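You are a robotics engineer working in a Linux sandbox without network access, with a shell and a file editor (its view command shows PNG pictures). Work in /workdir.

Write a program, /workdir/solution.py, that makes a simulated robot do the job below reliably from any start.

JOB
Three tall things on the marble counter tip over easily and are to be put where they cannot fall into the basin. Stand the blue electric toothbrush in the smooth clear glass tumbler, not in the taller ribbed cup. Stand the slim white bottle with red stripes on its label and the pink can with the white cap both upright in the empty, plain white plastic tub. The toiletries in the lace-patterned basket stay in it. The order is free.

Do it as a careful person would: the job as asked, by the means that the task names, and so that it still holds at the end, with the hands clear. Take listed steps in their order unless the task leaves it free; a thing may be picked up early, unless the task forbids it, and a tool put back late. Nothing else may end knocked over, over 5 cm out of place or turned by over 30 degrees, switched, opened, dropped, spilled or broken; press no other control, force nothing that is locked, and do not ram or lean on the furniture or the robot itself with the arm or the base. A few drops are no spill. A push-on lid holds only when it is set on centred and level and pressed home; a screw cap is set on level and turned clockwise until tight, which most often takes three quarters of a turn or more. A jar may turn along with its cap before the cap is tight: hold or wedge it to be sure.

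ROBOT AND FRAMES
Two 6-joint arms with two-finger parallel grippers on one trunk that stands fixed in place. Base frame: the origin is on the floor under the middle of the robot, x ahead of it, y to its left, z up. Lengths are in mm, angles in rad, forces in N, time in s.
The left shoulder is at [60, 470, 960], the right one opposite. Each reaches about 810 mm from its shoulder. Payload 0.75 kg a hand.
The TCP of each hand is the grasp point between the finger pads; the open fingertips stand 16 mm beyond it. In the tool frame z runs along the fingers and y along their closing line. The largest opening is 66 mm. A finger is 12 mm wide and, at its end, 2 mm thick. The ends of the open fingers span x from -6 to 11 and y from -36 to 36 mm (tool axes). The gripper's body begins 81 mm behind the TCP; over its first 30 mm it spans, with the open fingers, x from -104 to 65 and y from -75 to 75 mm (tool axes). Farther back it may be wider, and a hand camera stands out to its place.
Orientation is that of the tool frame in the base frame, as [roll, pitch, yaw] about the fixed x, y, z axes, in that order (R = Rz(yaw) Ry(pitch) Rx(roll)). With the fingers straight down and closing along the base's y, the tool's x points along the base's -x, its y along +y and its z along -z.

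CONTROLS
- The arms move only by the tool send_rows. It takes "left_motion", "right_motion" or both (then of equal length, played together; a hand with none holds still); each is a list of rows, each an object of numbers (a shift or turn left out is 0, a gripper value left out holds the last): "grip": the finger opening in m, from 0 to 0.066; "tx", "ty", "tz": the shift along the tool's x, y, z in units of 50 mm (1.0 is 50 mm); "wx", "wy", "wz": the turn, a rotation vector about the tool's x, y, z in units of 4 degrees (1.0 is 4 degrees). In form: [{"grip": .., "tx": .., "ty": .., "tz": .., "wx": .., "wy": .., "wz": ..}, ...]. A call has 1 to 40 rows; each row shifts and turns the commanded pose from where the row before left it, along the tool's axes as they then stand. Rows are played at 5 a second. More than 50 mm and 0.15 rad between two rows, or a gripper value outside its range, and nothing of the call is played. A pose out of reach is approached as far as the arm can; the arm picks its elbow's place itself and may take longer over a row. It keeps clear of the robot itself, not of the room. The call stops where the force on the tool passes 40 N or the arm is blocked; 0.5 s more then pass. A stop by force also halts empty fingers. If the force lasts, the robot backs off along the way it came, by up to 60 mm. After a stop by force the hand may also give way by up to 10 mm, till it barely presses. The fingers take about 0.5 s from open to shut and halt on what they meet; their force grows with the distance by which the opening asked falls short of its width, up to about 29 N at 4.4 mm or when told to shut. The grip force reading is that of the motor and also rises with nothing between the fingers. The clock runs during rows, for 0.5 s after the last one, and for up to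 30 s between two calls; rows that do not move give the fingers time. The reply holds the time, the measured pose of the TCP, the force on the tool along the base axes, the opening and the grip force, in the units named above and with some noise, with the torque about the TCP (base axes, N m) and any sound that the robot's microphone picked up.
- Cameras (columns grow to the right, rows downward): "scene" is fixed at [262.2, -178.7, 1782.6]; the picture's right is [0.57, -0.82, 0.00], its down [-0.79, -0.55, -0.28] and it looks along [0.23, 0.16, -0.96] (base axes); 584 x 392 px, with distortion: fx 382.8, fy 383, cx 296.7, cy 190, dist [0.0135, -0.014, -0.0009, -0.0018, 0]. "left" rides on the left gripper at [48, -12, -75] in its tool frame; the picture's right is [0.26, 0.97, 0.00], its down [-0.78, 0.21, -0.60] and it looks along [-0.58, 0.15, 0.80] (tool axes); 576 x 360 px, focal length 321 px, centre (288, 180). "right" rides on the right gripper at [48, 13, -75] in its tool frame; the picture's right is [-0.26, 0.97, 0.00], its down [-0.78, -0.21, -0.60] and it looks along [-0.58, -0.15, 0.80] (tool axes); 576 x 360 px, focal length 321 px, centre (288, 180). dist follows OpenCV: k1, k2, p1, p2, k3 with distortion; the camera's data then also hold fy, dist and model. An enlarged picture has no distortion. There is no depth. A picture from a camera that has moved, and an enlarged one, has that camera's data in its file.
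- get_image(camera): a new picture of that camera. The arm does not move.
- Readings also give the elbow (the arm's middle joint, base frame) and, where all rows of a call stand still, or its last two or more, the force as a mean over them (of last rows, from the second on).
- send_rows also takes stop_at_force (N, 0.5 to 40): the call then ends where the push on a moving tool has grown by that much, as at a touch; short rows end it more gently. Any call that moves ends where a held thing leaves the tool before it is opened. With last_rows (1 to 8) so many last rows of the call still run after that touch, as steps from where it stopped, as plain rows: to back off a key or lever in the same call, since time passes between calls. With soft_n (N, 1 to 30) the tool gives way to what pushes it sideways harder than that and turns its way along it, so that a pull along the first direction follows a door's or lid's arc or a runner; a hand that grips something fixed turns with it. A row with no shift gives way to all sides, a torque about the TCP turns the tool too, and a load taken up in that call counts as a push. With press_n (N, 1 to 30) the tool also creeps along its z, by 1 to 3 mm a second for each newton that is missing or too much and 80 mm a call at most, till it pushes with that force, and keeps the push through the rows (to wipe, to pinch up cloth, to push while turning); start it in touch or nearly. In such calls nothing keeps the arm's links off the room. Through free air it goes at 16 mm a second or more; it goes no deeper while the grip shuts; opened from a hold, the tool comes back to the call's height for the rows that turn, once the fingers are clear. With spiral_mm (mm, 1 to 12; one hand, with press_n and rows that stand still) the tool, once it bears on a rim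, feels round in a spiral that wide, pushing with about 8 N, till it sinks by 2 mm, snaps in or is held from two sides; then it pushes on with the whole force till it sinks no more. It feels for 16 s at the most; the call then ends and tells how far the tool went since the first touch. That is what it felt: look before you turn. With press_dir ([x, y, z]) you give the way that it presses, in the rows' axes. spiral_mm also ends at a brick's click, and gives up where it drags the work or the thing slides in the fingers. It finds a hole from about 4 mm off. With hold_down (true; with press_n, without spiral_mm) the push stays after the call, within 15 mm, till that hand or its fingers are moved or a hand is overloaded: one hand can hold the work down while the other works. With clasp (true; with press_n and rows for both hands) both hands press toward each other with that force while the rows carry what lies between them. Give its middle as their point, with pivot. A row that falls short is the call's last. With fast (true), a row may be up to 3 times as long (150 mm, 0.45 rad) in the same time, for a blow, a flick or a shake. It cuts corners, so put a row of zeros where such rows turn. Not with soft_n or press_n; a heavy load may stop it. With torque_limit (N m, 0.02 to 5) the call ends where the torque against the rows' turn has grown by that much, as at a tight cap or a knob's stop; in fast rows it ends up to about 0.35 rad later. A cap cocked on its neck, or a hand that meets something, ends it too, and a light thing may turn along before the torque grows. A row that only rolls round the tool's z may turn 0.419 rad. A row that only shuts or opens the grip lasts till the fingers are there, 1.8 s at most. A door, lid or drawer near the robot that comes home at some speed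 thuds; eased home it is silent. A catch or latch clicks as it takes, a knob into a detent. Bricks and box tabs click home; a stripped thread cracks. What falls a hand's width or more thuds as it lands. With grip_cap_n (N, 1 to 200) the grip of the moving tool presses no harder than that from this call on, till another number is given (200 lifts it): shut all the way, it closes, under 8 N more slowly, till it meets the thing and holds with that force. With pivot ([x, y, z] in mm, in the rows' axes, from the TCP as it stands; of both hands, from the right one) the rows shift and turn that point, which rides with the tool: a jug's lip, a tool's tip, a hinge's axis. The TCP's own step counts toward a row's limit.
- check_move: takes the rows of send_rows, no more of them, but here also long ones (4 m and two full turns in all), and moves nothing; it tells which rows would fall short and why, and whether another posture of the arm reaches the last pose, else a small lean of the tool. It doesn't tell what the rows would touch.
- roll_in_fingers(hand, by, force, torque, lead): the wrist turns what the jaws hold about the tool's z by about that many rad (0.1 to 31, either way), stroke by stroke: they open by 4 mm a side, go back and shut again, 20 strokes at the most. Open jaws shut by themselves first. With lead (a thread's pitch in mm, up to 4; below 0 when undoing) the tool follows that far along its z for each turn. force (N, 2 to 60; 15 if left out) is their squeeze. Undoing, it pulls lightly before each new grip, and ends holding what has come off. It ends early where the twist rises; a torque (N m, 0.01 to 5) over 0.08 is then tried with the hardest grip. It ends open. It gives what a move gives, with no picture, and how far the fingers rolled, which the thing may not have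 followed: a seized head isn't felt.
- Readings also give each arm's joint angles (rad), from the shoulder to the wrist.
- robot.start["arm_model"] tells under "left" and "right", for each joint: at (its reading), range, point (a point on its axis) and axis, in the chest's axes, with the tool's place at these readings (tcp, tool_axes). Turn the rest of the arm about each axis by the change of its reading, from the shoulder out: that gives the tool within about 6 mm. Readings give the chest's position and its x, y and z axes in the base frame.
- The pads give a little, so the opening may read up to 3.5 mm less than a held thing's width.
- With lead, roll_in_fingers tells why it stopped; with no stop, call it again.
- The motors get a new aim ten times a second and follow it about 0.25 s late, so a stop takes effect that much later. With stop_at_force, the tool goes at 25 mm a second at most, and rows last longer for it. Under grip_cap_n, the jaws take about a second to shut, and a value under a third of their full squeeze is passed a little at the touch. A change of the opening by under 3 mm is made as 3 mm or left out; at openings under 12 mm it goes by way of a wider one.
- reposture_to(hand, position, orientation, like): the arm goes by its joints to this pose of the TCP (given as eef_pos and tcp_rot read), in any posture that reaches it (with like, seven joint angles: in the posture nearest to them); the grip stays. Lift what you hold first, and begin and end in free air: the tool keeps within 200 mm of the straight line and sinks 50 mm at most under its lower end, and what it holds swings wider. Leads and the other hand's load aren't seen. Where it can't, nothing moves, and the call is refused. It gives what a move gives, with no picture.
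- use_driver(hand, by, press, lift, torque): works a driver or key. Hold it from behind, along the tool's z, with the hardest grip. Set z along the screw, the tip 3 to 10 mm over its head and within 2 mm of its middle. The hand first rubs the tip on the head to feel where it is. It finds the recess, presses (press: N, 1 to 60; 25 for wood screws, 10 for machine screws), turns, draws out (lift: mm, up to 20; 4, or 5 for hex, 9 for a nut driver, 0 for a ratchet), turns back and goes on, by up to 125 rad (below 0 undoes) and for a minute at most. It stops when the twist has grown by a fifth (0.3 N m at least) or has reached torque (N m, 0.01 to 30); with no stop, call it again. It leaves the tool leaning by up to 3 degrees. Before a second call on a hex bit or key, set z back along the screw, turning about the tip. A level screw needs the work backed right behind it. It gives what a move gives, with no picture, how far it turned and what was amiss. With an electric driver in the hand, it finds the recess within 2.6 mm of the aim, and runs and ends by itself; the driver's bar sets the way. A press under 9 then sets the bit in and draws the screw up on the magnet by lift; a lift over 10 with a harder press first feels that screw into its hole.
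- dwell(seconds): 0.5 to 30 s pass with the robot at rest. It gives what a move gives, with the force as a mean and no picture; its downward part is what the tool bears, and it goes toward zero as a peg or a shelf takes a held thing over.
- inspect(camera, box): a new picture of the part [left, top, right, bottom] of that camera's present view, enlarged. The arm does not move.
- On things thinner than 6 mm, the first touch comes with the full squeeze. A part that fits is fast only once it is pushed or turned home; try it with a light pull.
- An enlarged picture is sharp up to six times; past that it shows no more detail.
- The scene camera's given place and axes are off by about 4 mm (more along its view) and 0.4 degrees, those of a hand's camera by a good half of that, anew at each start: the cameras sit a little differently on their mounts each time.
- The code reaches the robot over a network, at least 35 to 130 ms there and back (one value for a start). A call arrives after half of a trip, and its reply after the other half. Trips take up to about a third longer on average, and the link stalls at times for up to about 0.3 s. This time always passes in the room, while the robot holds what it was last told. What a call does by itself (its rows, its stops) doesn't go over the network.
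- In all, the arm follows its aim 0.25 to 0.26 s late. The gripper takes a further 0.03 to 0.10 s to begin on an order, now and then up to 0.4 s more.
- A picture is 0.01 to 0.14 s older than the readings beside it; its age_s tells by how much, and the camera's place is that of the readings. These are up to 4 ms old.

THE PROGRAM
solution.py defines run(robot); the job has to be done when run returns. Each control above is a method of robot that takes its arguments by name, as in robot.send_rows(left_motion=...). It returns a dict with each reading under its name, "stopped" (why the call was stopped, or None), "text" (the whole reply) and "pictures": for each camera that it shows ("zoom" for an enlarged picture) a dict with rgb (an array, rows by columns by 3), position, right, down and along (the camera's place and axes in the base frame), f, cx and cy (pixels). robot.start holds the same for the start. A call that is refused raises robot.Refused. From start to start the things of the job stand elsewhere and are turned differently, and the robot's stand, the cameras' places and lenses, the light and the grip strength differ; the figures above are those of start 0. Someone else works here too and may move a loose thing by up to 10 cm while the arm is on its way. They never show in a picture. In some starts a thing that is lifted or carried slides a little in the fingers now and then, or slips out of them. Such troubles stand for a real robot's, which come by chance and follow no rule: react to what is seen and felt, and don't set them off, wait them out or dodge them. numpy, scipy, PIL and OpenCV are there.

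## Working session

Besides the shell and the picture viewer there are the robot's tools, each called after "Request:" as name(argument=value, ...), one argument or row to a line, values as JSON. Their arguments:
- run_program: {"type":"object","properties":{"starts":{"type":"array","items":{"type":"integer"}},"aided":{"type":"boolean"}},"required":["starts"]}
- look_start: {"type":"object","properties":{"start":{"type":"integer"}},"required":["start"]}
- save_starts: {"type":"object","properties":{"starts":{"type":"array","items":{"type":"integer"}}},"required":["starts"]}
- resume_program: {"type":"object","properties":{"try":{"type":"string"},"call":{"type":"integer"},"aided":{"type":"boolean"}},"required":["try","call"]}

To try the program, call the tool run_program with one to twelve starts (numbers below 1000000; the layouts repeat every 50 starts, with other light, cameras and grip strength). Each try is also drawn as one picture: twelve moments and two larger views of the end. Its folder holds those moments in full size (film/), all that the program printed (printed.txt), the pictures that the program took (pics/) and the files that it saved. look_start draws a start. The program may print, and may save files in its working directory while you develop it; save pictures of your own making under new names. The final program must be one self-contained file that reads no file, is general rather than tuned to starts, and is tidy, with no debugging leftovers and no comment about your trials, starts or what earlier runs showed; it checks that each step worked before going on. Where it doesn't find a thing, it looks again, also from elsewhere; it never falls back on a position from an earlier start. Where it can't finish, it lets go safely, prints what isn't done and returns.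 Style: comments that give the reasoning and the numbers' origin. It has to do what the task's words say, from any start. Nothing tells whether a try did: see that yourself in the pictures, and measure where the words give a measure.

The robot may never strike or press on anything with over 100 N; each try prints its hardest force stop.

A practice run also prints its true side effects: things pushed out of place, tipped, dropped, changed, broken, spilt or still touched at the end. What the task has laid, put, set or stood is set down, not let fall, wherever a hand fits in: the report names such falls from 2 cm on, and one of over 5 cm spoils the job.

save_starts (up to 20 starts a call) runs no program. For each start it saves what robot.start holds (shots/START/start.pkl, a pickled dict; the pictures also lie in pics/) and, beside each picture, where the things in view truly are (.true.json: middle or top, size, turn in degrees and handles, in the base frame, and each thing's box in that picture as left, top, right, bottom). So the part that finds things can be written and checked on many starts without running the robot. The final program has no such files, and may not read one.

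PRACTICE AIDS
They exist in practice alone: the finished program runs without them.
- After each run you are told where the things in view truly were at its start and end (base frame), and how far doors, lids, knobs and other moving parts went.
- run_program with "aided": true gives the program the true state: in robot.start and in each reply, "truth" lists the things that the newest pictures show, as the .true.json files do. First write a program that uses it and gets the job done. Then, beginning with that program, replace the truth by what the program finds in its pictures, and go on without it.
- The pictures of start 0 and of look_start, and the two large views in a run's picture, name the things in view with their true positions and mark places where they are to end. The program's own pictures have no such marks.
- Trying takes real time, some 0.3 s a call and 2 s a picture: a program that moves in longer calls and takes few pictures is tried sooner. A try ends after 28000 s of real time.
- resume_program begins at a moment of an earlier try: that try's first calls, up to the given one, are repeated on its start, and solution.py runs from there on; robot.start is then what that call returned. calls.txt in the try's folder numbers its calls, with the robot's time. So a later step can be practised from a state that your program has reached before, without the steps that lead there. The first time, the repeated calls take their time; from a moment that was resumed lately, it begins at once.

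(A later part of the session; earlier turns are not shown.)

```bash
cd /workdir && cat src/i_scene.py
```

```text
# ---------------------------------------------------------------------------
# Finding the room and the things in the scene camera's picture
# ---------------------------------------------------------------------------

def rounded_box(half, corner, count):
    """Points round a rectangle with round corners, anticlockwise; the last is the first."""
    angles = np.radians(np.arange(16) // 4 * 90 + np.arange(16) % 4 * 30)
    signs = np.repeat([(1, 1), (-1, 1), (-1, -1), (1, -1)], 4, 0)
    knots = signs * (np.asarray(half) - corner) + corner * heading(angles)[:, :2]
    knots = np.vstack([knots, knots[:1]])
    way = np.concatenate([[0], np.cumsum(np.linalg.norm(np.diff(knots, axis=0), axis=1))])
    return np.column_stack([np.interp(np.linspace(0, way[-1], count), way, c) for c in knots.T])


RING = heading(np.linspace(0, 2 * np.pi, 48, endpoint=False))
LIP = rounded_box(TUB_HALF, TUB_CORNER, 60)
INNER_LIP = rounded_box(TUB_HALF - 7.2, TUB_CORNER - 6, 60)


def at_height(spots, height):
    return np.pad(spots[..., :2], [(0, 0)] * (spots.ndim - 1) + [(0, 1)],
                  constant_values=COUNTER + height)


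def placed(outline, spots, height):
    """An outline (k, 2) set at each (x, y, yaw), at a height over the counter."""
    along, across = heading(spots[:, 2:3]), heading(spots[:, 2:3] + np.pi / 2)
    return at_height(spots[:, None], height) + outline[:, :1] * along + outline[:, 1:] * across


def rim_of(vessel):
    outline = (LIP + INNER_LIP) / 2 if vessel.name == "tub" else GLASS_RADIUS * RING[:, :2]
    return placed(outline, np.array([[*vessel.foot[:2], vessel.yaw]]), RIM[vessel.name])


def prism_points(solid):
    x, y, top, hx, hy, yaw, radius, wall = solid
    ring = rounded_box(np.array([hx, hy]) + radius + wall, radius + wall, 60)
    return np.vstack([placed(ring, np.array([[x, y, yaw]]), h) for h in (0, top - COUNTER)])


def band_points(thing):
    """Points round each band of a tall thing."""
    across = np.linalg.svd(thing.axis[None])[2][1:]
    rings = [thing.at(h) + (r + 2) * RING[::3, :2] @ across for h, r in PROFILE[thing.name]]
    return [np.array(pair) for pair in zip(rings, rings[1:])]


def hull_mask(view, bodies):
    """1 where the picture shows any of the bodies, each given by points round it."""
    mask = np.zeros(view.rgb.shape[:2], np.float32)
    for points in bodies:
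        pixels = np.clip(view.project(points.reshape(-1, 3)), -9999, 9999).astype(np.int32)
        cv2.fillConvexPoly(mask, cv2.convexHull(pixels), 1)
    return mask


def sphere_mask(view, centres, radii):
    mask = np.zeros(view.rgb.shape[:2], np.float32)
    sizes = radii * view.f / np.linalg.norm(centres - view.position, axis=-1)
    for pixel, size in zip(view.project(centres).clip(-9999, 9999).astype(int), sizes):
        cv2.circle(mask, tuple(map(int, pixel)), int(size), 1, -1)
    return mask


def marble_depth(points, shift):
    """How far points lie inside the marble's edges."""
    points = points[..., :2] - shift
    p = points[..., None, :] - MARBLE_EDGE[:-1]
    side = np.diff(MARBLE_EDGE, axis=0)
    share = np.clip((p * side).sum(-1) / (side * side).sum(-1), 0, 1)
    to_edge = np.linalg.norm(p - share[..., None] * side, axis=-1).min(-1)
    front = np.interp(points[..., 1], *MARBLE_EDGE[:1:-1, ::-1].T)
    inside = (points[..., 0] > front) & (points < MARBLE_EDGE[1]).all(-1)
    to_basin = (np.linalg.norm((points - BASIN) / BASIN_HALF, axis=-1) - 1) * BASIN_HALF.mean()
    return np.minimum(np.where(inside, to_edge, -to_edge), to_basin)


def free_places(shift, margin):
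    """Points on the marble, 10 mm apart, and at least margin from the fixtures."""
    places = grid(np.arange(250, 840, 10), np.arange(-450, 320, 10), [COUNTER]) + [*shift, 0]
    clear = gap_to(fixtures(shift), places[:, None] + (margin + 1) * UP, 0) > margin
    return places[clear & (marble_depth(places, shift) > 0)]


def find_shift(view):
    """The room's shift against the robot: that which lays the marble's edges on theirs."""
    points = grid(np.arange(220, 870, 7), np.arange(-480, 345, 7), [COUNTER])
    depth = marble_depth(points, 0)
    points, sign = points[np.abs(depth) < 14], np.sign(depth[np.abs(depth) < 14])
    marble = cv2.GaussianBlur(view.marble, (0, 0), 2) - np.float32(0.5)

    def score(shifts):
        return sample(marble, view.project(at_height(points[:, :2] + shifts[:, None], 0))) @ sign

    shifts = grid(np.arange(-80, 81, 8), np.arange(-200, 201, 8))
    return climb(score, best_apart(shifts, score(shifts), 20, 3), [4, 4], 5)[0][0]


def near_last(spots, last):
    """1 at the place where a thing last stood, 0 from 25 mm away or if there is none."""
    return ramp(np.linalg.norm(spots[:, :2] - last.foot[:2], axis=-1), 25, 10) if last else 0


def find_tub(view, shift, places, last, seen):
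    """The tub near one of the places, and its score: a white lip with two edges."""
    inside = np.vstack([LIP[::2] * 0.95, LIP[::4] * 0.6])
    weights = backdrop(view, shift, None)

    def scorer(blur):
        judge = Judge(view, blur, *weights, seen)

        def score(spots):
            total = 0.4 * judge.paint(placed(inside, spots, RIM["tub"]), 1 / len(inside),
                                      [WHITE] * len(inside))
            for ring, colour, weight in ((LIP, WHITE, 0.5), (INNER_LIP, BARE, 0.3)):
                points = placed(ring, spots, RIM["tub"])
                fit, sight = judge.outline(points[:, :-1], points[:, 1:], 1, [colour] * 59, 200)
                total += weight * fit
            return total * sight ** 0.2 + 0.15 * near_last(spots, last)
        return score

    pixels = view.pixels_per_mm(places.mean(0))
    spots = np.vstack([places * [1, 1, 0] + yaw * UP for yaw in np.radians(np.arange(0, 180, 12))])
    spots = best_apart(spots, in_parts(scorer(5 * pixels), spots), [15, 15, 0.4], 8)
    spots, _ = climb(scorer(2 * pixels), spots, [4, 4, 0.08], 5)
    spots, scores = climb(scorer(0.8), spots[:3], [1.5, 1.5, 0.02], 8)
    return Thing("tub", at_height(spots[0], 0), UP, spots[0, 2]), scores[0]


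def find_glass(view, places, last, seen):
    """The tumbler near one of the places, and its score: its rim is a thin dark ring.

    The ribbed cup's rim is not dark, nor is it of this size.
    """
    light = np.log(view.rgb[..., 0].astype(np.float32) + 16)  # the marble is lightest in red
    image = np.dstack([cv2.GaussianBlur(light, (0, 0), 0.8), np.ones_like(light) * seen])

    def score(spots):
        middle = at_height(spots[:, None], RIM["glass"])
        inner, ring, outer = (sample(image, view.project(middle + (GLASS_RADIUS + d) * RING))
                              for d in (-3.5, 0, 3.5))
        darker = np.clip((np.minimum(inner, outer) - ring)[..., 0] / 0.25, -1, 1)
        fit = (darker * ring[..., 1]).sum(-1) / (ring[..., 1].sum(-1) + 12)
        return fit + 0.12 * near_last(spots, last)

    # The ring is 3 mm wide, so the search goes in steps of 2.5.
    spots = (places[:, None, :2] + grid(*[np.arange(-3.75, 4, 2.5)] * 2)).reshape(-1, 2)
    spots, scores = climb(score, best_apart(spots, in_parts(score, spots), 10, 3), [1, 1], 5)
    return Thing("glass", at_height(spots[0], 0), UP), scores[0]


def behind_tub(tub, eye, points):
    """Whether the tub's wall is in the way: the sight line crosses it once below the lip."""
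    share = np.maximum(COUNTER + RIM["tub"] - points[..., 2:], 0) / (eye[2] - points[..., 2:])
    inside, over = ((np.abs(in_tub_axes(tub, p)) < TUB_HALF).all(-1)
                    for p in (points, points + share * (eye - points)))
    return inside != over


def lip_mask(view, tub):
    """1 on the tub's lip and 3 mm round it. Its white edges would pass for a bottle's."""
    pixels = view.project(rim_of(tub)).astype(np.int32)
    width = int(14 * view.pixels_per_mm(tub.foot))
    return cv2.polylines(np.zeros(view.rgb.shape[:2], np.float32), pixels, True, 1, width)


def footing(spots, things):
    """The points under the spots on which a thing would stand: counter or vessel's floor."""
    feet = at_height(spots, 0)
    for name in FLOOR.keys() & things.keys():
        feet[..., 2] += FLOOR[name] * is_in(feet, things[name])
    return feet


def backdrop(view, shift, tub):
    """How much an edge, a white and a blue pixel tell of a tall thing, over the picture."""
    edge = view.project(at_height(MARBLE_EDGE + shift, 0)).astype(np.int32)
    marble = cv2.fillPoly(np.zeros_like(view.marble), [edge], 1)
    basin = hull_mask(view, [at_height(RING[:, :2] * BASIN_HALF + BASIN + shift, 0)])
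    clutter = hull_mask(view, map(prism_points, fixtures(shift, walls=False)))
    white = (0.4 + 0.6 * marble * (1 - basin)) * (1 - 0.8 * clutter)
    if tub:
        # Inside it, only the caps are as bright as its lip.
        light = cv2.GaussianBlur(view.rgb[..., 1].astype(np.float32), (0, 0), 0.8)
        lip = float(np.quantile(sample(light, view.project(rim_of(tub))), 0.8)) + 1
        inside = hull_mask(view, map(prism_points, solids_of(tub)))
        white = np.where(inside, ramp(light / lip, 0.5, 0.95), white)
    return 1 - 0.6 * clutter, white, 1 - clutter  # the basket holds blue things too


def shape_fit(judge, name, foot, axis, tub):
    """Scores guesses at a tall thing in the scene; also gives the share in sight."""
    lathe, eye = LATHES[name], judge.view.position
    starts, ends, weight, colours = lathe.strokes(eye, foot, axis)
    points, area, paints = lathe.patches(eye, foot, axis)
    if tub:
        weight = weight * ~behind_tub(tub, eye, starts)
        area = area * ~behind_tub(tub, eye, points)
    outline, sight = judge.outline(starts, ends, weight, colours)
    hue = BLUE if name == "brush" else PINK
    white, painted = area * (paints == WHITE), area * (paints == hue)
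    # Little of the hue shows from straight above, but nothing else has any of it.
    # Where it spreads over what should be white, it is the can's and no stripe.
    there, beside = (judge.mean(judge.colours[..., hue], points, part) for part in (painted, white))
    paint = np.interp(there - 2 * beside, (0.01, 0.06, 1), (0, 0.17, 0.45))
    # White proves nothing, as glare is white too; but marble in its place speaks against.
    # In the shade, up to a third of a white thing takes on the marble's tint.
    marble = judge.mean(judge.view.marble, points, white) * white.sum(-1) / (area.sum(-1) + 0.01)
    return (outline + paint - 0.35 * ramp(marble, 0.33, 0.9)) * np.sqrt(sight), sight


def find_standing(judges, name, places, things, last):
    """The likeliest place of an upright thing, and its score. last is where it was."""
    def scorer(judge):
        def score(spots):
            feet = footing(spots, things)
            fit, sight = shape_fit(judge, name, feet, np.tile(UP, (len(feet), 1)), things.get("tub"))
            if last is None:
                return fit
            # Where it was, less proof will do, and none if that place is hidden.
            apart = np.linalg.norm(spots - last.foot[:2], axis=-1).clip(0, 25)
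            return fit + (0.12 + 0.25 * (1 - sight)) * near_last(spots, last) - 1e-4 * apart
        return score

    rough, fine = map(scorer, judges)
    spots = (places[:, None, :2] + grid([-2.5, 2.5], [-2.5, 2.5])).reshape(-1, 2)
    spots, scores = climb(fine, best_apart(spots, in_parts(rough, spots), 7, 24), [2, 2], 6)
    return Thing(name, footing(spots[0], things), UP), scores[0]


def find_fallen(judges, name, places, things, room):
    """The likeliest pose of a thing that lies or leans, and its score."""
    half, solids = length_of(name) / 2, gather(room, things)
    heights = np.arange(20, 2 * half - 5, 13)

    def place(g):
        """From the place of its middle, the bearing of its top and how steeply that rises."""
        rise = np.clip(g[:, 3:], 0, 1.33)  # any steeper, even the can would right itself
        axis = heading(g[:, 2]) * np.cos(rise) + UP * np.sin(rise)
        foot = footing(at_height(g, 0) - half * axis, things)
        return foot + radius_at(name, 0) * np.cos(rise) * UP, axis

    def misfit(g):
        """By how much it reaches into something, or its upper part rests on nothing."""
        foot, axis = place(g)
        centres = foot[:, None] + heights[:, None] * axis[:, None]
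        gaps = gap_to(solids, centres[..., None, :], radius_at(name, heights)[:, None])
        return np.maximum(-gaps.min(-1), gaps[:, heights > 55].min(-1))

    def scorer(judge):
        return lambda g: (shape_fit(judge, name, *place(g), things.get("tub"))[0]
                          - 0.3 * ramp(misfit(g), 5, 25) + 0.1 * np.minimum(g[:, 3], 0))

    rough, fine = map(scorer, judges)
    turns = grid(np.radians(np.arange(0, 360, 10)), [0, 0.5, 0.75, 1, 1.2])
    guesses = np.hstack([np.repeat(places[:, :2], len(turns), 0), np.tile(turns, (len(places), 1))])
    guesses = guesses[in_parts(misfit, guesses) < 10]
    guesses = best_apart(guesses, in_parts(rough, guesses), [15, 15, 0.3, 0.3], 24)
    guesses, _ = climb(rough, guesses, [4, 4, 0.07, 0.1], 5)
    guesses, scores = climb(fine, guesses[:10], [2, 2, 0.03, 0.06], 10)
    foot, axis = place(guesses[:1])
    return Thing(name, foot[0], axis[0]), scores[0] - FALLEN_DOUBT


# Scores that pass, about midway between the things' own and the best of anything else.
ENOUGH = {"tub": 0.52, "glass": 0.32, "brush": 0.3, "bottle": 0.27, "can": 0.36}
FALLEN_DOUBT = 0.25  # with two more numbers to choose, chance fits score that much higher
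SURELY_STANDING = 0.55  # a fallen thing scores up to 0.45 as a standing one


def find_vessel(view, shift, name, last, seen):
    """A vessel, or None. If the place where it last stood is hidden, it is still there."""
    places = free_places(shift, 30)
    hidden = last and np.mean(seen) < 1 and sample(seen, view.project(rim_of(last))).mean() < 0.6
    if hidden:
        places = places[np.linalg.norm(places - last.foot, axis=-1) < 135]  # 10 cm and some
    # Where it was, less proof will do; but a small part of a rim would not place it well.
    trusted = None if hidden else last
    if name == "tub":
        thing, score = find_tub(view, shift, places, trusted, seen)
    else:
        thing, score = find_glass(view, places, trusted, seen)
    note(name, score, thing, hidden)
    if hidden:  # the arm's own edges lend themselves to chance fits
        return thing if score > ENOUGH[name] + 0.1 else last
    return thing if score > ENOUGH[name] else None


def find_things(view, shift, known, seen=1.0, fallen=True, doubt=0.0):
    """The things that the picture shows where seen is 1; known is where they were.

    A tall thing has to pass by doubt more than usual, and is sought lying too if fallen.
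    """
    things = {name: vessel for name in RIM
              if (vessel := find_vessel(view, shift, name, known.get(name), seen))}
    weights = backdrop(view, shift, things.get("tub"))
    if "tub" in things:
        seen = seen * (1 - lip_mask(view, things["tub"]))
    places = free_places(shift, 10)
    blurs = 2 * view.pixels_per_mm(places.mean(0)), 0.8
    standing = {name: thing for name, thing in known.items() if thing.upright}
    # From above, one white cap is much like another: the surest thing is taken first,
    # and its part of the picture is then left out for the others.
    while names := [name for name in PROFILE if name not in things]:
        judges = [Judge(view, blur, *weights, seen) for blur in blurs]
        found = [find_standing(judges, name, places, things, standing.get(name)) for name in names]
        sure = [pair for pair in found if pair[1] > SURELY_STANDING]
        if fallen and not sure:
            found += [find_fallen(judges, name, places, things, fixtures(shift)) for name in names]
        note("found", 0, *[x for pair in found for x in pair])
        thing, score = max(sure or found, key=lambda pair: pair[1] / ENOUGH[pair[0].name])
        note(thing.name, score, thing)
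        if score < ENOUGH[thing.name] + doubt:
            break
        things[thing.name] = thing
        seen = seen * (1 - hull_mask(view, band_points(thing)))
    return things
```

```bash
cd /workdir && cat src/c_arm.py src/d_plan.py src/e_drive.py
```

```text
# ---------------------------------------------------------------------------
# The arms. A pose is (x, y, z, yaw, pitch, bank): the fingers point along the
# compass bearing yaw, pitch below level, and their closing line slopes by bank.
# ---------------------------------------------------------------------------

UPPER_ARM, FOREARM, HAND = 305.9, 300.0, 199.7  # from robot.start["arm_model"]
# From shoulder to wrist. The elbow's friction (3 N m) reads as a force along the arm,
# which passes the robot's 40 N stop when the arm is stretched beyond this.
LONGEST_SPAN = 590.0
SHOULDER = {"left": np.array([60.0, 470.0, 960.0]), "right": np.array([60.0, -470.0, 960.0])}
SIDE = {"left": 1, "right": -1}
# Over the robot's own table, where an arm hides nothing of the counter.
PARK = {side: np.array([125.0, 190.0 * s, 1130.0, -0.9 * s, 1.3, 0.0]) for side, s in SIDE.items()}

# Spheres (x, y, z, radius) in tool axes. A finger's y counts from its inner face.
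FINGER = np.array([(2, 2, 12, 5), (-2, 4, 0, 5), (6, 4, 0, 5), (-6, 7, -15, 7), (10, 7, -15, 7),
                   (-9, 11, -32, 9), (13, 11, -32, 9), (-10, 14, -55, 14), (14, 14, -55, 14)])
PALM = np.array([(x, y, -93, 19) for x in (-10, 12) for y in (-58, -30, 0, 30, 58)]
                + [(0, 0, -125, 32), (0, 0, -160, 32), (0, 0, -200, 40),
                   (-45, 0, -125, 18), (-78, 0, -112, 33)])
# Spheres along the forearm, as (distance from the elbow, radius).
FOREARM_SPHERES = np.array([(0, 52), (50, 42), (100, 30), (140, 30), (180, 34), (215, 40),
                            (255, 44)])


def axes_of(pose):
    """The tool's axes as the columns of a matrix, for any stack of poses."""
    yaw, pitch, bank = pose[..., 3], pose[..., 4, None], pose[..., 5, None]
    ahead, left = heading(yaw), heading(yaw + np.pi / 2)
    over = UP * np.cos(bank) - left * np.sin(bank)
    return np.stack([-ahead * np.sin(pitch) - over * np.cos(pitch),
                     left * np.cos(bank) + UP * np.sin(bank),
                     ahead * np.cos(pitch) - over * np.sin(pitch)], -1)


def pose_of(position, axes, like):
    """The pose for a place and axes, with angles near to those of like."""
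    x, y, z = np.moveaxis(axes, -1, 0)
    angles = np.stack([np.arctan2(-y[..., 0], y[..., 1]), np.arctan2(-z[..., 2], -x[..., 2]),
                       np.arcsin(y[..., 2])], -1)
    return np.concatenate([np.broadcast_to(position, angles.shape),
                           like[3:] + wrap(angles - like[3:])], -1)


def shifted(pose, shift):
    return pose + np.concatenate([shift, np.zeros_like(shift)], -1)


def posture(side, pose):
    """Elbow, wrist, the wrist's three angles and how far the joints are from trouble.

    That slack is in mm, an angle counting 100 mm a radian. Trouble is a joint's
    stop, a stretched arm, or a straight wrist, where its two roll axes line up.
    """
    axes = axes_of(pose)
    wrist = pose[..., :3] - HAND * axes[..., 2]
    out = wrist - SHOULDER[side]
    span = np.linalg.norm(out, axis=-1)
    bearing = np.arctan2(out[..., 1], out[..., 0])
    rise = np.arcsin(out[..., 2] / span) + np.arccos(np.clip(
        (UPPER_ARM ** 2 + span ** 2 - FOREARM ** 2) / (2 * UPPER_ARM * span), -1, 1))
    elbow = SHOULDER[side] + UPPER_ARM * (heading(bearing) * np.cos(rise)[..., None]
                                          + UP * np.sin(rise)[..., None])
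    z = unit(wrist - elbow)
    y = heading(bearing + np.pi / 2)
    m = np.stack([np.cross(y, z), y, z], -2) @ axes
    twist = np.arctan2(m[..., 1, 2], m[..., 0, 2])
    bend = np.arccos(np.clip(m[..., 2, 2], -1, 1))
    roll = np.arctan2(m[..., 2, 1], -m[..., 2, 0])
    slack = np.minimum.reduce([
        LONGEST_SPAN - span, span - 220, 100 * (2.2 - rise), 100 * (bend - 0.17),
        100 * (2.15 - bend), 100 * (2.8 - np.abs(twist)), 100 * (3.0 - np.abs(roll))])
    return elbow, wrist, np.stack([twist, bend, roll], -1), slack


def raised(side, pose, height):
    """A pose lifted by height; a nearly stretched arm draws in so as to stretch no more."""
    out = posture(side, pose)[1] - SHOULDER[side]
    span = np.maximum(np.linalg.norm(out, axis=-1, keepdims=True), LONGEST_SPAN - 15)
    level = out * [1, 1, 0]
    excess = np.linalg.norm(level, axis=-1, keepdims=True) - np.sqrt(span ** 2 - (out[..., 2:] + height) ** 2)
    return shifted(pose, height * UP - np.maximum(excess, 0) * unit(level))


def riding_with(pose, points):
    """Points given in tool axes, in the base frame."""
    return pose[..., None, :3] + points @ np.swapaxes(axes_of(pose), -1, -2)


def arm_spheres(side, pose, opening=OPEN, load=None):
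    """Spheres that enclose the arm, its hand and what that holds; and the slack."""
    fingers = [(FINGER + [0, opening / 2, 0, 0]) * [1, s, 1, 1] for s in (1, -1)]
    camera = [(49, -13 * SIDE[side], -83, 17)]
    hand = np.vstack([PALM, camera] + fingers + ([] if load is None else [load]))
    elbow, wrist, _, slack = posture(side, pose)
    share = FOREARM_SPHERES[:, :1] / FOREARM
    forearm = elbow[..., None, :] * (1 - share) + wrist[..., None, :] * share
    centres = np.concatenate([forearm, riding_with(pose, hand[:, :3])], -2)
    return centres, np.concatenate([FOREARM_SPHERES[:, 1], hand[:, 3]]), slack


def load_spheres(held):
    """Spheres round a thing whose foot and axis are given in tool axes."""
    heights = np.arange(18.0, length_of(held.name), 20.0)
    return np.column_stack([held.at(heights), np.maximum(radius_at(held.name, heights), 12) + 2])


def clearance(side, pose, solids, opening=OPEN, load=None):
    centres, radii, slack = arm_spheres(side, pose, opening, load)
    return gap_to(solids, centres, radii), slack


def load_gap(pose, load, solids):
    return gap_to(solids, riding_with(pose, load[:, :3]), load[:, 3])


def risk(gap, slack):
    """Cost of a pose. The arm is some 5 to 10 mm off its plan, which sets the scale."""
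    soft = np.exp(-np.maximum(gap, 0) / 8) + 0.3 * np.exp(-np.maximum(slack, 0) / 8)
    return soft + np.maximum(-gap, 0) / 4 + 3 * (slack < 0) + np.maximum(-slack, 0) / 4


def path_steps(path):
    """Length of each step of a path; a turn counts as the way the wrist goes round."""
    step = np.diff(path, axis=-2)
    return np.sqrt((step[..., :3] ** 2).sum(-1) + ((HAND * step[..., 3:]) ** 2).sum(-1))


def route(side, start, goal, solids, opening=OPEN, load=None, slid=None):
    """A smooth path from start to goal that keeps well clear, and its least gap.

    It is a Bezier curve whose three inner points are found by the cross-entropy
    method. A load that is to end as it began does not tilt on the way; slid is where
    it would be after a slide, which is kept clear too as far as reach allows.
    """
    rng = np.random.default_rng(0)

    def curves(inner, count):
        t = np.linspace(0, 1, count)[:, None]
        k = np.arange(5)
        weights = np.array([1, 4, 6, 4, 1]) * t ** k * (1 - t) ** (4 - k)
        ends = np.ones(inner.shape[:-2] + (1, 1))
        return weights @ np.concatenate([ends * start, inner, ends * goal], -2)

    def cost(paths):
        steps = path_steps(paths)
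        danger = risk(*clearance(side, paths, solids, opening, load))
        if slid is not None:
            danger += 0.3 * ramp(load_gap(paths, slid, solids), 15, -15)
        spin = np.abs(np.diff(posture(side, paths)[2], axis=-2)).max(-1)
        return ((steps + 5) * (0.02 + danger[..., 1:])).sum(-1) + (2 * spin + 10 * spin ** 2).sum(-1)

    line = np.linspace(start, goal, 5)[1:4]
    turning = max(abs(goal[4] - start[4]), abs(goal[5]), abs(start[5])) > 0.3
    free = np.array([1, 1, 1, 1, turning or load is None, turning])
    free = free * min(1.0, 0.3 + path_steps(line).sum() / 150)
    best = None
    for lift, width in ((50, 1.0), (150, 1.6), (0, 2.2)):
        mean = shifted(line, np.tile(lift * UP, (3, 1)))
        spread = width * np.array([70, 70, 70, 0.35, 0.3, 0.2]) * free * np.ones((3, 1))
        elite = np.array([line, mean])
        for _ in range(9):
            tries = np.concatenate([elite, mean + spread * rng.standard_normal((70, 3, 6))])
            elite = tries[np.argsort(cost(curves(tries, 26)))[:10]]
            mean, spread = elite.mean(0), 0.4 * spread + 0.6 * elite.std(0)
        path = curves(elite[0], 120)
        gap, slack = clearance(side, path, solids, opening, load)
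        spin = np.abs(np.diff(posture(side, path)[2], axis=0)).max()
        # The ends are given, so the way between them need be no better than they are.
        sound = slack.min() >= min(0, slack[0], slack[-1]) - 0.5 and spin < 0.5
        least = gap.min() if sound else -np.inf
        if best is None or least > best[1]:
            best = path, least
        if least >= min(20, gap[0] - 3, gap[-1] - 3):
            break
    return best


# ---------------------------------------------------------------------------
# Choosing the order, the arm and the hand's bearing. No thing is in reach from
# straight above, so each is taken on a slant and set down at that same slant.
# ---------------------------------------------------------------------------

STAND_OFF = 75.0  # from here the hand comes straight in; the tips are then clear of the can
HOVER = 22.0  # a carried foot waits this high over a rim
LIFT = 25.0  # a thing rises straight by this much before it is carried off
TOO_TIGHT = 4.0  # a cost at which the hand would surely brush something
SLANTS = np.radians(np.arange(-60, 61, 6))  # of the fingers, from square toward a thing's foot
BEARINGS = np.radians(np.arange(-90, 121, 7.5))  # round a standing thing, from ahead to inward
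BANKS = np.radians(np.arange(-48, 49, 8))  # round a fallen thing, from straight above


@dataclass
class Job:
    """One thing's move: the arm, its grip, and its poses at the take and the set-down."""
    side: str
    grip: Grip
    take: np.ndarray
    put: np.ndarray
    goal: Thing
    cost: float

    @property
    def name(self):
        return self.goal.name


def square_to(axis, pose):
    """The way that the fingers point, but for its part along an axis."""
    z = axes_of(pose)[..., 2]
    return unit(z - (z @ axis)[..., None] * axis)


def way_in(pose, axis):
    """Direction of the last approach. At half the slant, the camera sees the thing well."""
    return unit(axes_of(pose)[..., 2] + square_to(axis, pose))


def backed_off(pose, axis, distance):
    return shifted(pose, -distance * way_in(pose, axis))


def poses_at(side, thing, grip, slants):
    """The hand's poses for a grip on a thing, for every slant and way round it."""
    fall = np.arctan2(thing.axis[1], thing.axis[0])
    rounds = -SIDE[side] * BEARINGS if thing.axis[2] > 0.6 else fall + BANKS
    slant, yaw = np.meshgrid(slants, rounds, indexing="ij")
    poses = np.dstack([grip.height * UP + grip.depth * heading(yaw), yaw, slant, 0 * yaw])
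    if thing.upright:
        return shifted(poses, thing.foot)
    # The poses tip over with the thing.
    tip = Rotation.from_rotvec(np.arccos(thing.axis[2]) * heading(fall + np.pi / 2)).as_matrix()
    poses = pose_of(thing.foot + poses[..., :3] @ tip.T, tip @ axes_of(poses), PARK[side])
    # The yaw counts the way round that the wrist's last joint takes to get there.
    _, wrist, angles, _ = posture(side, poses)
    out = wrist - SHOULDER[side]
    rough = np.arctan2(out[..., 1], out[..., 0]) - angles[..., 2]
    poses[..., 3] = rough + wrap(poses[..., 3] - rough)
    return poses


def pose_costs(side, poses, thing, solids, opening, rise=None):
    """Cost, for each pose, of coming in to a thing and rising from it."""
    above = raised(side, poses, LIFT) if rise is None else shifted(poses, rise * UP)
    stages = np.stack([backed_off(poses, thing.axis, STAND_OFF * k / 3) for k in range(4)]
                      + [(poses + above) / 2, above], -2)
    reachable = posture(side, stages)[3].min(-1) > 0
    if not thing.upright:
        stages = shifted(stages, 8 * UP)  # a fingertip may well graze the marble
    cost = np.full(reachable.shape, np.inf)
    if reachable.any():
        danger = risk(*clearance(side, stages[reachable], solids, opening))
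        cost[reachable] = danger.max(-1) + danger.mean(-1)
    return cost


def in_vessel(goal):
    return goal.upright and goal.foot[2] > COUNTER + 1


def rise_over(goal):
    """How far over its goal a thing has to come in: more in a vessel than on the counter."""
    return COUNTER + RIM[HOME[goal.name]] + HOVER - goal.foot[2] if in_vessel(goal) else LIFT


def put_costs(side, goal, grip, slants, solids):
    puts = poses_at(side, goal, grip, slants)
    return puts, pose_costs(side, puts, goal, solids, grip.release, rise_over(goal))


def wrist_change(side, first, second):
    """A cost, for the arm's errors cancel best when the wrist stands alike at both ends."""
    return 0.03 * ((posture(side, first)[2] - posture(side, second)[2]) ** 2).sum(-1)


def by_cost(jobs):
    return sorted(jobs, key=lambda job: job.cost)


def redirected(job, spots, solids):
    """The job with the best of other spots to stand on, or None if none is in reach."""
    options = []
    for spot in spots:
        goal = Thing(job.name, spot, UP)
        (puts,), (costs,) = put_costs(job.side, goal, job.grip, job.put[4], solids)
        costs += wrist_change(job.side, job.take, puts)
        options.append(replace(job, put=puts[costs.argmin()], goal=goal, cost=costs.min()))
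    return next((option for option in by_cost(options) if option.cost < TOO_TIGHT), None)


def jobs_for(thing, goal, grip, solids):
    """The best way, for each arm and slant, to bring a thing to a goal; cheapest first."""
    slants = SLANTS
    if thing.upright:
        # Steeper than 30 degrees, the fingers would touch the brush's head.
        slants = SLANTS[(SLANTS > 0) & (SLANTS < (0.55 if thing.name == "brush" else np.inf))]
    jobs = []
    for side in SIDE:
        takes = poses_at(side, thing, grip, slants)
        take_cost = pose_costs(side, takes, thing, solids, grip.opening)
        rows = take_cost.min(-1) < TOO_TIGHT
        if not rows.any():
            continue
        takes, take_cost = takes[rows], take_cost[rows]
        puts, put_cost = put_costs(side, goal, grip, slants[rows], solids)
        total = take_cost[:, :, None] + put_cost[:, None]
        total += wrist_change(side, takes[:, :, None], puts[:, None])
        total += 0.1 * (slants[rows, None, None] - 0.7) ** 2  # the camera sees most at 40 degrees
        for k, table in enumerate(total):
            i, j = np.unravel_index(table.argmin(), table.shape)
            if table[i, j] < TOO_TIGHT:
                jobs.append(Job(side, grip, takes[k, i], puts[k, j], goal, table[i, j]))
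    return by_cost(jobs)


def in_tub_axes(tub, point):
    offset = point - tub.foot
    return np.stack([offset @ heading(tub.yaw), offset @ heading(tub.yaw + np.pi / 2)], -1)


def is_in(foot, vessel, margin=5):
    if vessel.name == "glass":
        return np.linalg.norm((foot - vessel.foot)[..., :2], axis=-1) < GLASS_RADIUS - margin
    return (np.abs(in_tub_axes(vessel, foot)) < TUB_FLOOR_HALF - margin).all(-1)


def spots_for(name, things):
    """Where a thing's foot may be set down."""
    vessel = things[HOME[name]]
    floor = vessel.foot + FLOOR[vessel.name] * UP
    if vessel.name == "glass":
        return [floor]
    axes = np.array([heading(vessel.yaw), heading(vessel.yaw + np.pi / 2)])
    mate = things.get("can" if name == "bottle" else "bottle")
    if mate is None or not is_in(mate.foot, vessel):
        # Toward a corner, 12 mm from two walls, which leaves the second one the most room.
        return [floor + (TUB_FLOOR_HALF - 35) * (i, j) @ axes for i in (1, -1) for j in (1, -1)]
    places = grid(range(-26, 27), range(-44, 45))
    to_wall = (TUB_FLOOR_HALF - np.abs(places)).min(-1) - 23
    to_mate = np.linalg.norm(places - in_tub_axes(vessel, mate.foot), axis=-1) - 45
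    # The slanted wall guides a foot, while a touch may topple the mate: it gets 7 mm more.
    return [floor + places[np.minimum(to_wall, to_mate - 7).argmax()] @ axes]


def plan(todo, room, things):
    """Tries every order and spot. Gives the first moves, those of the best plan first."""
    firsts = []
    for name in todo:
        rest = [other for other in todo if other != name]
        solids = gather(room, things, without=[name])
        for spot in spots_for(name, things):
            goal = Thing(name, spot, UP)
            jobs = jobs_for(things[name], goal, GRIP[name], solids)
            later = 0.0
            if jobs and rest:
                after = plan(rest, room, {**things, name: goal})
                later = after[0].cost if after else 50.0
            firsts += [replace(job, cost=job.cost + later) for job in jobs[:4]]
    return by_cost(firsts)


def spare_spots(near, shift, solids):
    """Places on free marble, 35 mm apart or more, the nearest to a point first."""
    places = free_places(shift, 50)
    places = places[(gap_to(solids, places[:, None] + 45 * UP, 0) > 44)
                    & (marble_depth(places, shift) > 45)]
    return best_apart(places, -np.linalg.norm(places - near, axis=-1), 35, 30)


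def rescues(thing, shift, solids):
    """Moves that stand a fallen thing on free marble, or lay it the right way round for that."""
    def moves(goal, later=0.0):
        jobs = [job for grip in FALLEN_GRIPS[name] for job in jobs_for(thing, goal, grip, solids)[:2]]
        # Held level and far from its middle, it may droop in the fingers.
        levers = [(job.grip.height - BALANCE[name]) * np.hypot(*thing.axis[:2]) for job in jobs]
        return [replace(job, cost=job.cost + later + (lever / 60) ** 2)
                for job, lever in zip(jobs, levers)]

    name, jobs, laid = thing.name, [], []
    for spot in spare_spots(thing.at(BALANCE[name]), shift, solids):
        stood = Thing(name, spot, UP)
        jobs += moves(stood)
        # To stand it, the fingers have to slant toward its foot, which is out of reach
        # if its top points away from the robot.
        for axis in heading(np.radians(np.arange(90, 271, 30))):
            goal = Thing(name, spot + radius_at(name, 0) * UP - BALANCE[name] * axis, axis)
            points = goal.at(np.linspace(0, length_of(name), 8))
            if gap_to(solids, points + 20 * UP, 0) > 32 and marble_depth(points, shift).min() > 45:
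                laid += [(goal, job.cost)
                         for job in jobs_for(goal, stood, FALLEN_GRIPS[name][0], solids)[:1]]
    for goal, later in sorted(laid, key=lambda pair: pair[1])[::3]:
        jobs += moves(goal, later + 0.5)
    return by_cost(jobs)


# ---------------------------------------------------------------------------
# Driving an arm
# ---------------------------------------------------------------------------

# Longest step of a row (five a second) in free air, with a load, and close to things.
FREE, CARRY, CLOSE = 36.0, 20.0, 9.0


class Arm:
    """One arm. Rows count from the commanded pose, so that is kept here as aim."""

    def __init__(self, robot, side):
        self.robot, self.side = robot, side
        self.pose = np.array([0, 0, 0, 0, np.pi / 2, 0.0])
        self.read(robot.start)
        self.aim = self.pose.copy()
        self.error = np.zeros(3)  # from the scene camera's places to the arm's readings
        camera, axes = View(robot.start["pictures"][side]), axes_of(self.pose)
        self.mount = (camera.position - self.pose[:3]) @ axes, camera.axes @ axes

    def read(self, reply):
        axes = Rotation.from_euler("xyz", reply[self.side + "_tcp_rot"]).as_matrix()
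        self.pose = pose_of(np.array(reply[self.side + "_eef_pos"]), axes, self.pose)
        self.width = reply[self.side + "_grip_width"]
        self.lift_force = reply[self.side + "_wrist_force"][2]

    def picture(self):
        """A picture by the hand's camera, whose place also tells where the tool has settled."""
        view = View(self.robot.get_image(camera=self.side)["pictures"][self.side])
        axes = view.axes.T @ self.mount[1]
        self.pose = pose_of(view.position - axes @ self.mount[0], axes, self.pose)
        return view

    def in_tool_axes(self, thing):
        axes = axes_of(self.pose)
        return Thing(thing.name, (thing.foot - self.pose[:3]) @ axes, thing.axis @ axes)

    def in_base_axes(self, held):
        axes = axes_of(self.pose)
        return Thing(held.name, self.pose[:3] + axes @ held.foot, axes @ held.axis)

    def send(self, poses, grip=None, **options):
        """Plays the poses as rows."""
        chain = np.vstack([self.aim, poses])
        axes = axes_of(chain)
        shifts = np.einsum("nji,nj->ni", axes[:-1], np.diff(chain[:, :3], axis=0)) / 50
        turns = Rotation.from_matrix(np.swapaxes(axes[:-1], 1, 2) @ axes[1:]).as_rotvec(True) / 4
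        rows = [dict(zip(("tx", "ty", "tz", "wx", "wy", "wz"), map(float, row)))
                for row in np.hstack([shifts, turns])]
        if grip is not None:
            for row, width in zip(rows, np.broadcast_to(grip, len(rows))):
                row["grip"] = float(np.clip(width, 0, OPEN)) / 1000
        try:
            reply = self.robot.send_rows(**{self.side + "_motion": rows}, **options)
        except self.robot.Refused as refusal:
            raise Stopped(f"a move of the {self.side} arm was refused: {refusal}") from None
        self.pose = chain[-1]
        self.read(reply)
        cut = reply["stopped"] or ("out of reach" if "out of reach" in reply["text"] else None)
        # A call that is cut short leaves the command where the tool is.
        self.aim = self.pose.copy() if cut else chain[-1]
        if cut:
            raise Stopped(f"the {self.side} arm was stopped: {cut}")

    def follow(self, path, pace, **options):
        """Goes along a path that begins at aim, easing in and out of it."""
        spin = np.abs(wrap(np.diff(posture(self.side, path)[2], axis=0))).max(-1)
        turns = Rotation.from_matrix(axes_of(path))
        turn = (turns[:-1].inv() * turns[1:]).magnitude()
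        # At the free pace a row turns the tool by 0.13 rad at most (0.15 is the limit),
        # and a joint of the wrist by 0.17.
        steps = np.maximum.reduce([path_steps(path), 275 * turn, 210 * spin]) + 1e-6
        way = np.concatenate([[0], np.cumsum(steps)])
        pieces = int(way[-1] / pace / 34) + 1  # a call takes 40 rows
        count = int(way[-1] / pieces / pace) + 3
        speed = np.minimum(np.minimum(np.arange(count) + 1, count - np.arange(count)), 3)
        for piece in range(pieces):
            marks = (piece + np.cumsum(speed) / speed.sum()) * way[-1] / pieces
            self.send(np.column_stack([np.interp(marks, way, c) for c in path.T]), **options)

    def go(self, goal, pace=CLOSE, **options):
        """Moves the command straight to goal."""
        self.follow(np.linspace(self.aim, goal, 12), pace, **options)

    def shift(self, by, pace=CLOSE, **options):
        self.go(shifted(self.aim, by), pace, **options)

    def step_to(self, goal, pace=CLOSE, **options):
        """Moves by what is missing to goal.

        The soft joints rest up to 15 mm off the command, by much the same as long
        as the way goes on alike; so a few steps one after another end within 2 mm.
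        """
        self.go(self.aim + goal - self.pose, pace, **options)

    def grip(self, width, rows):
        """Brings the fingers to a width by degrees, so that they don't knock."""
        self.send(np.tile(self.aim, (rows + 1, 1)), np.linspace(self.width, width, rows)[[*range(rows), -1]])
```

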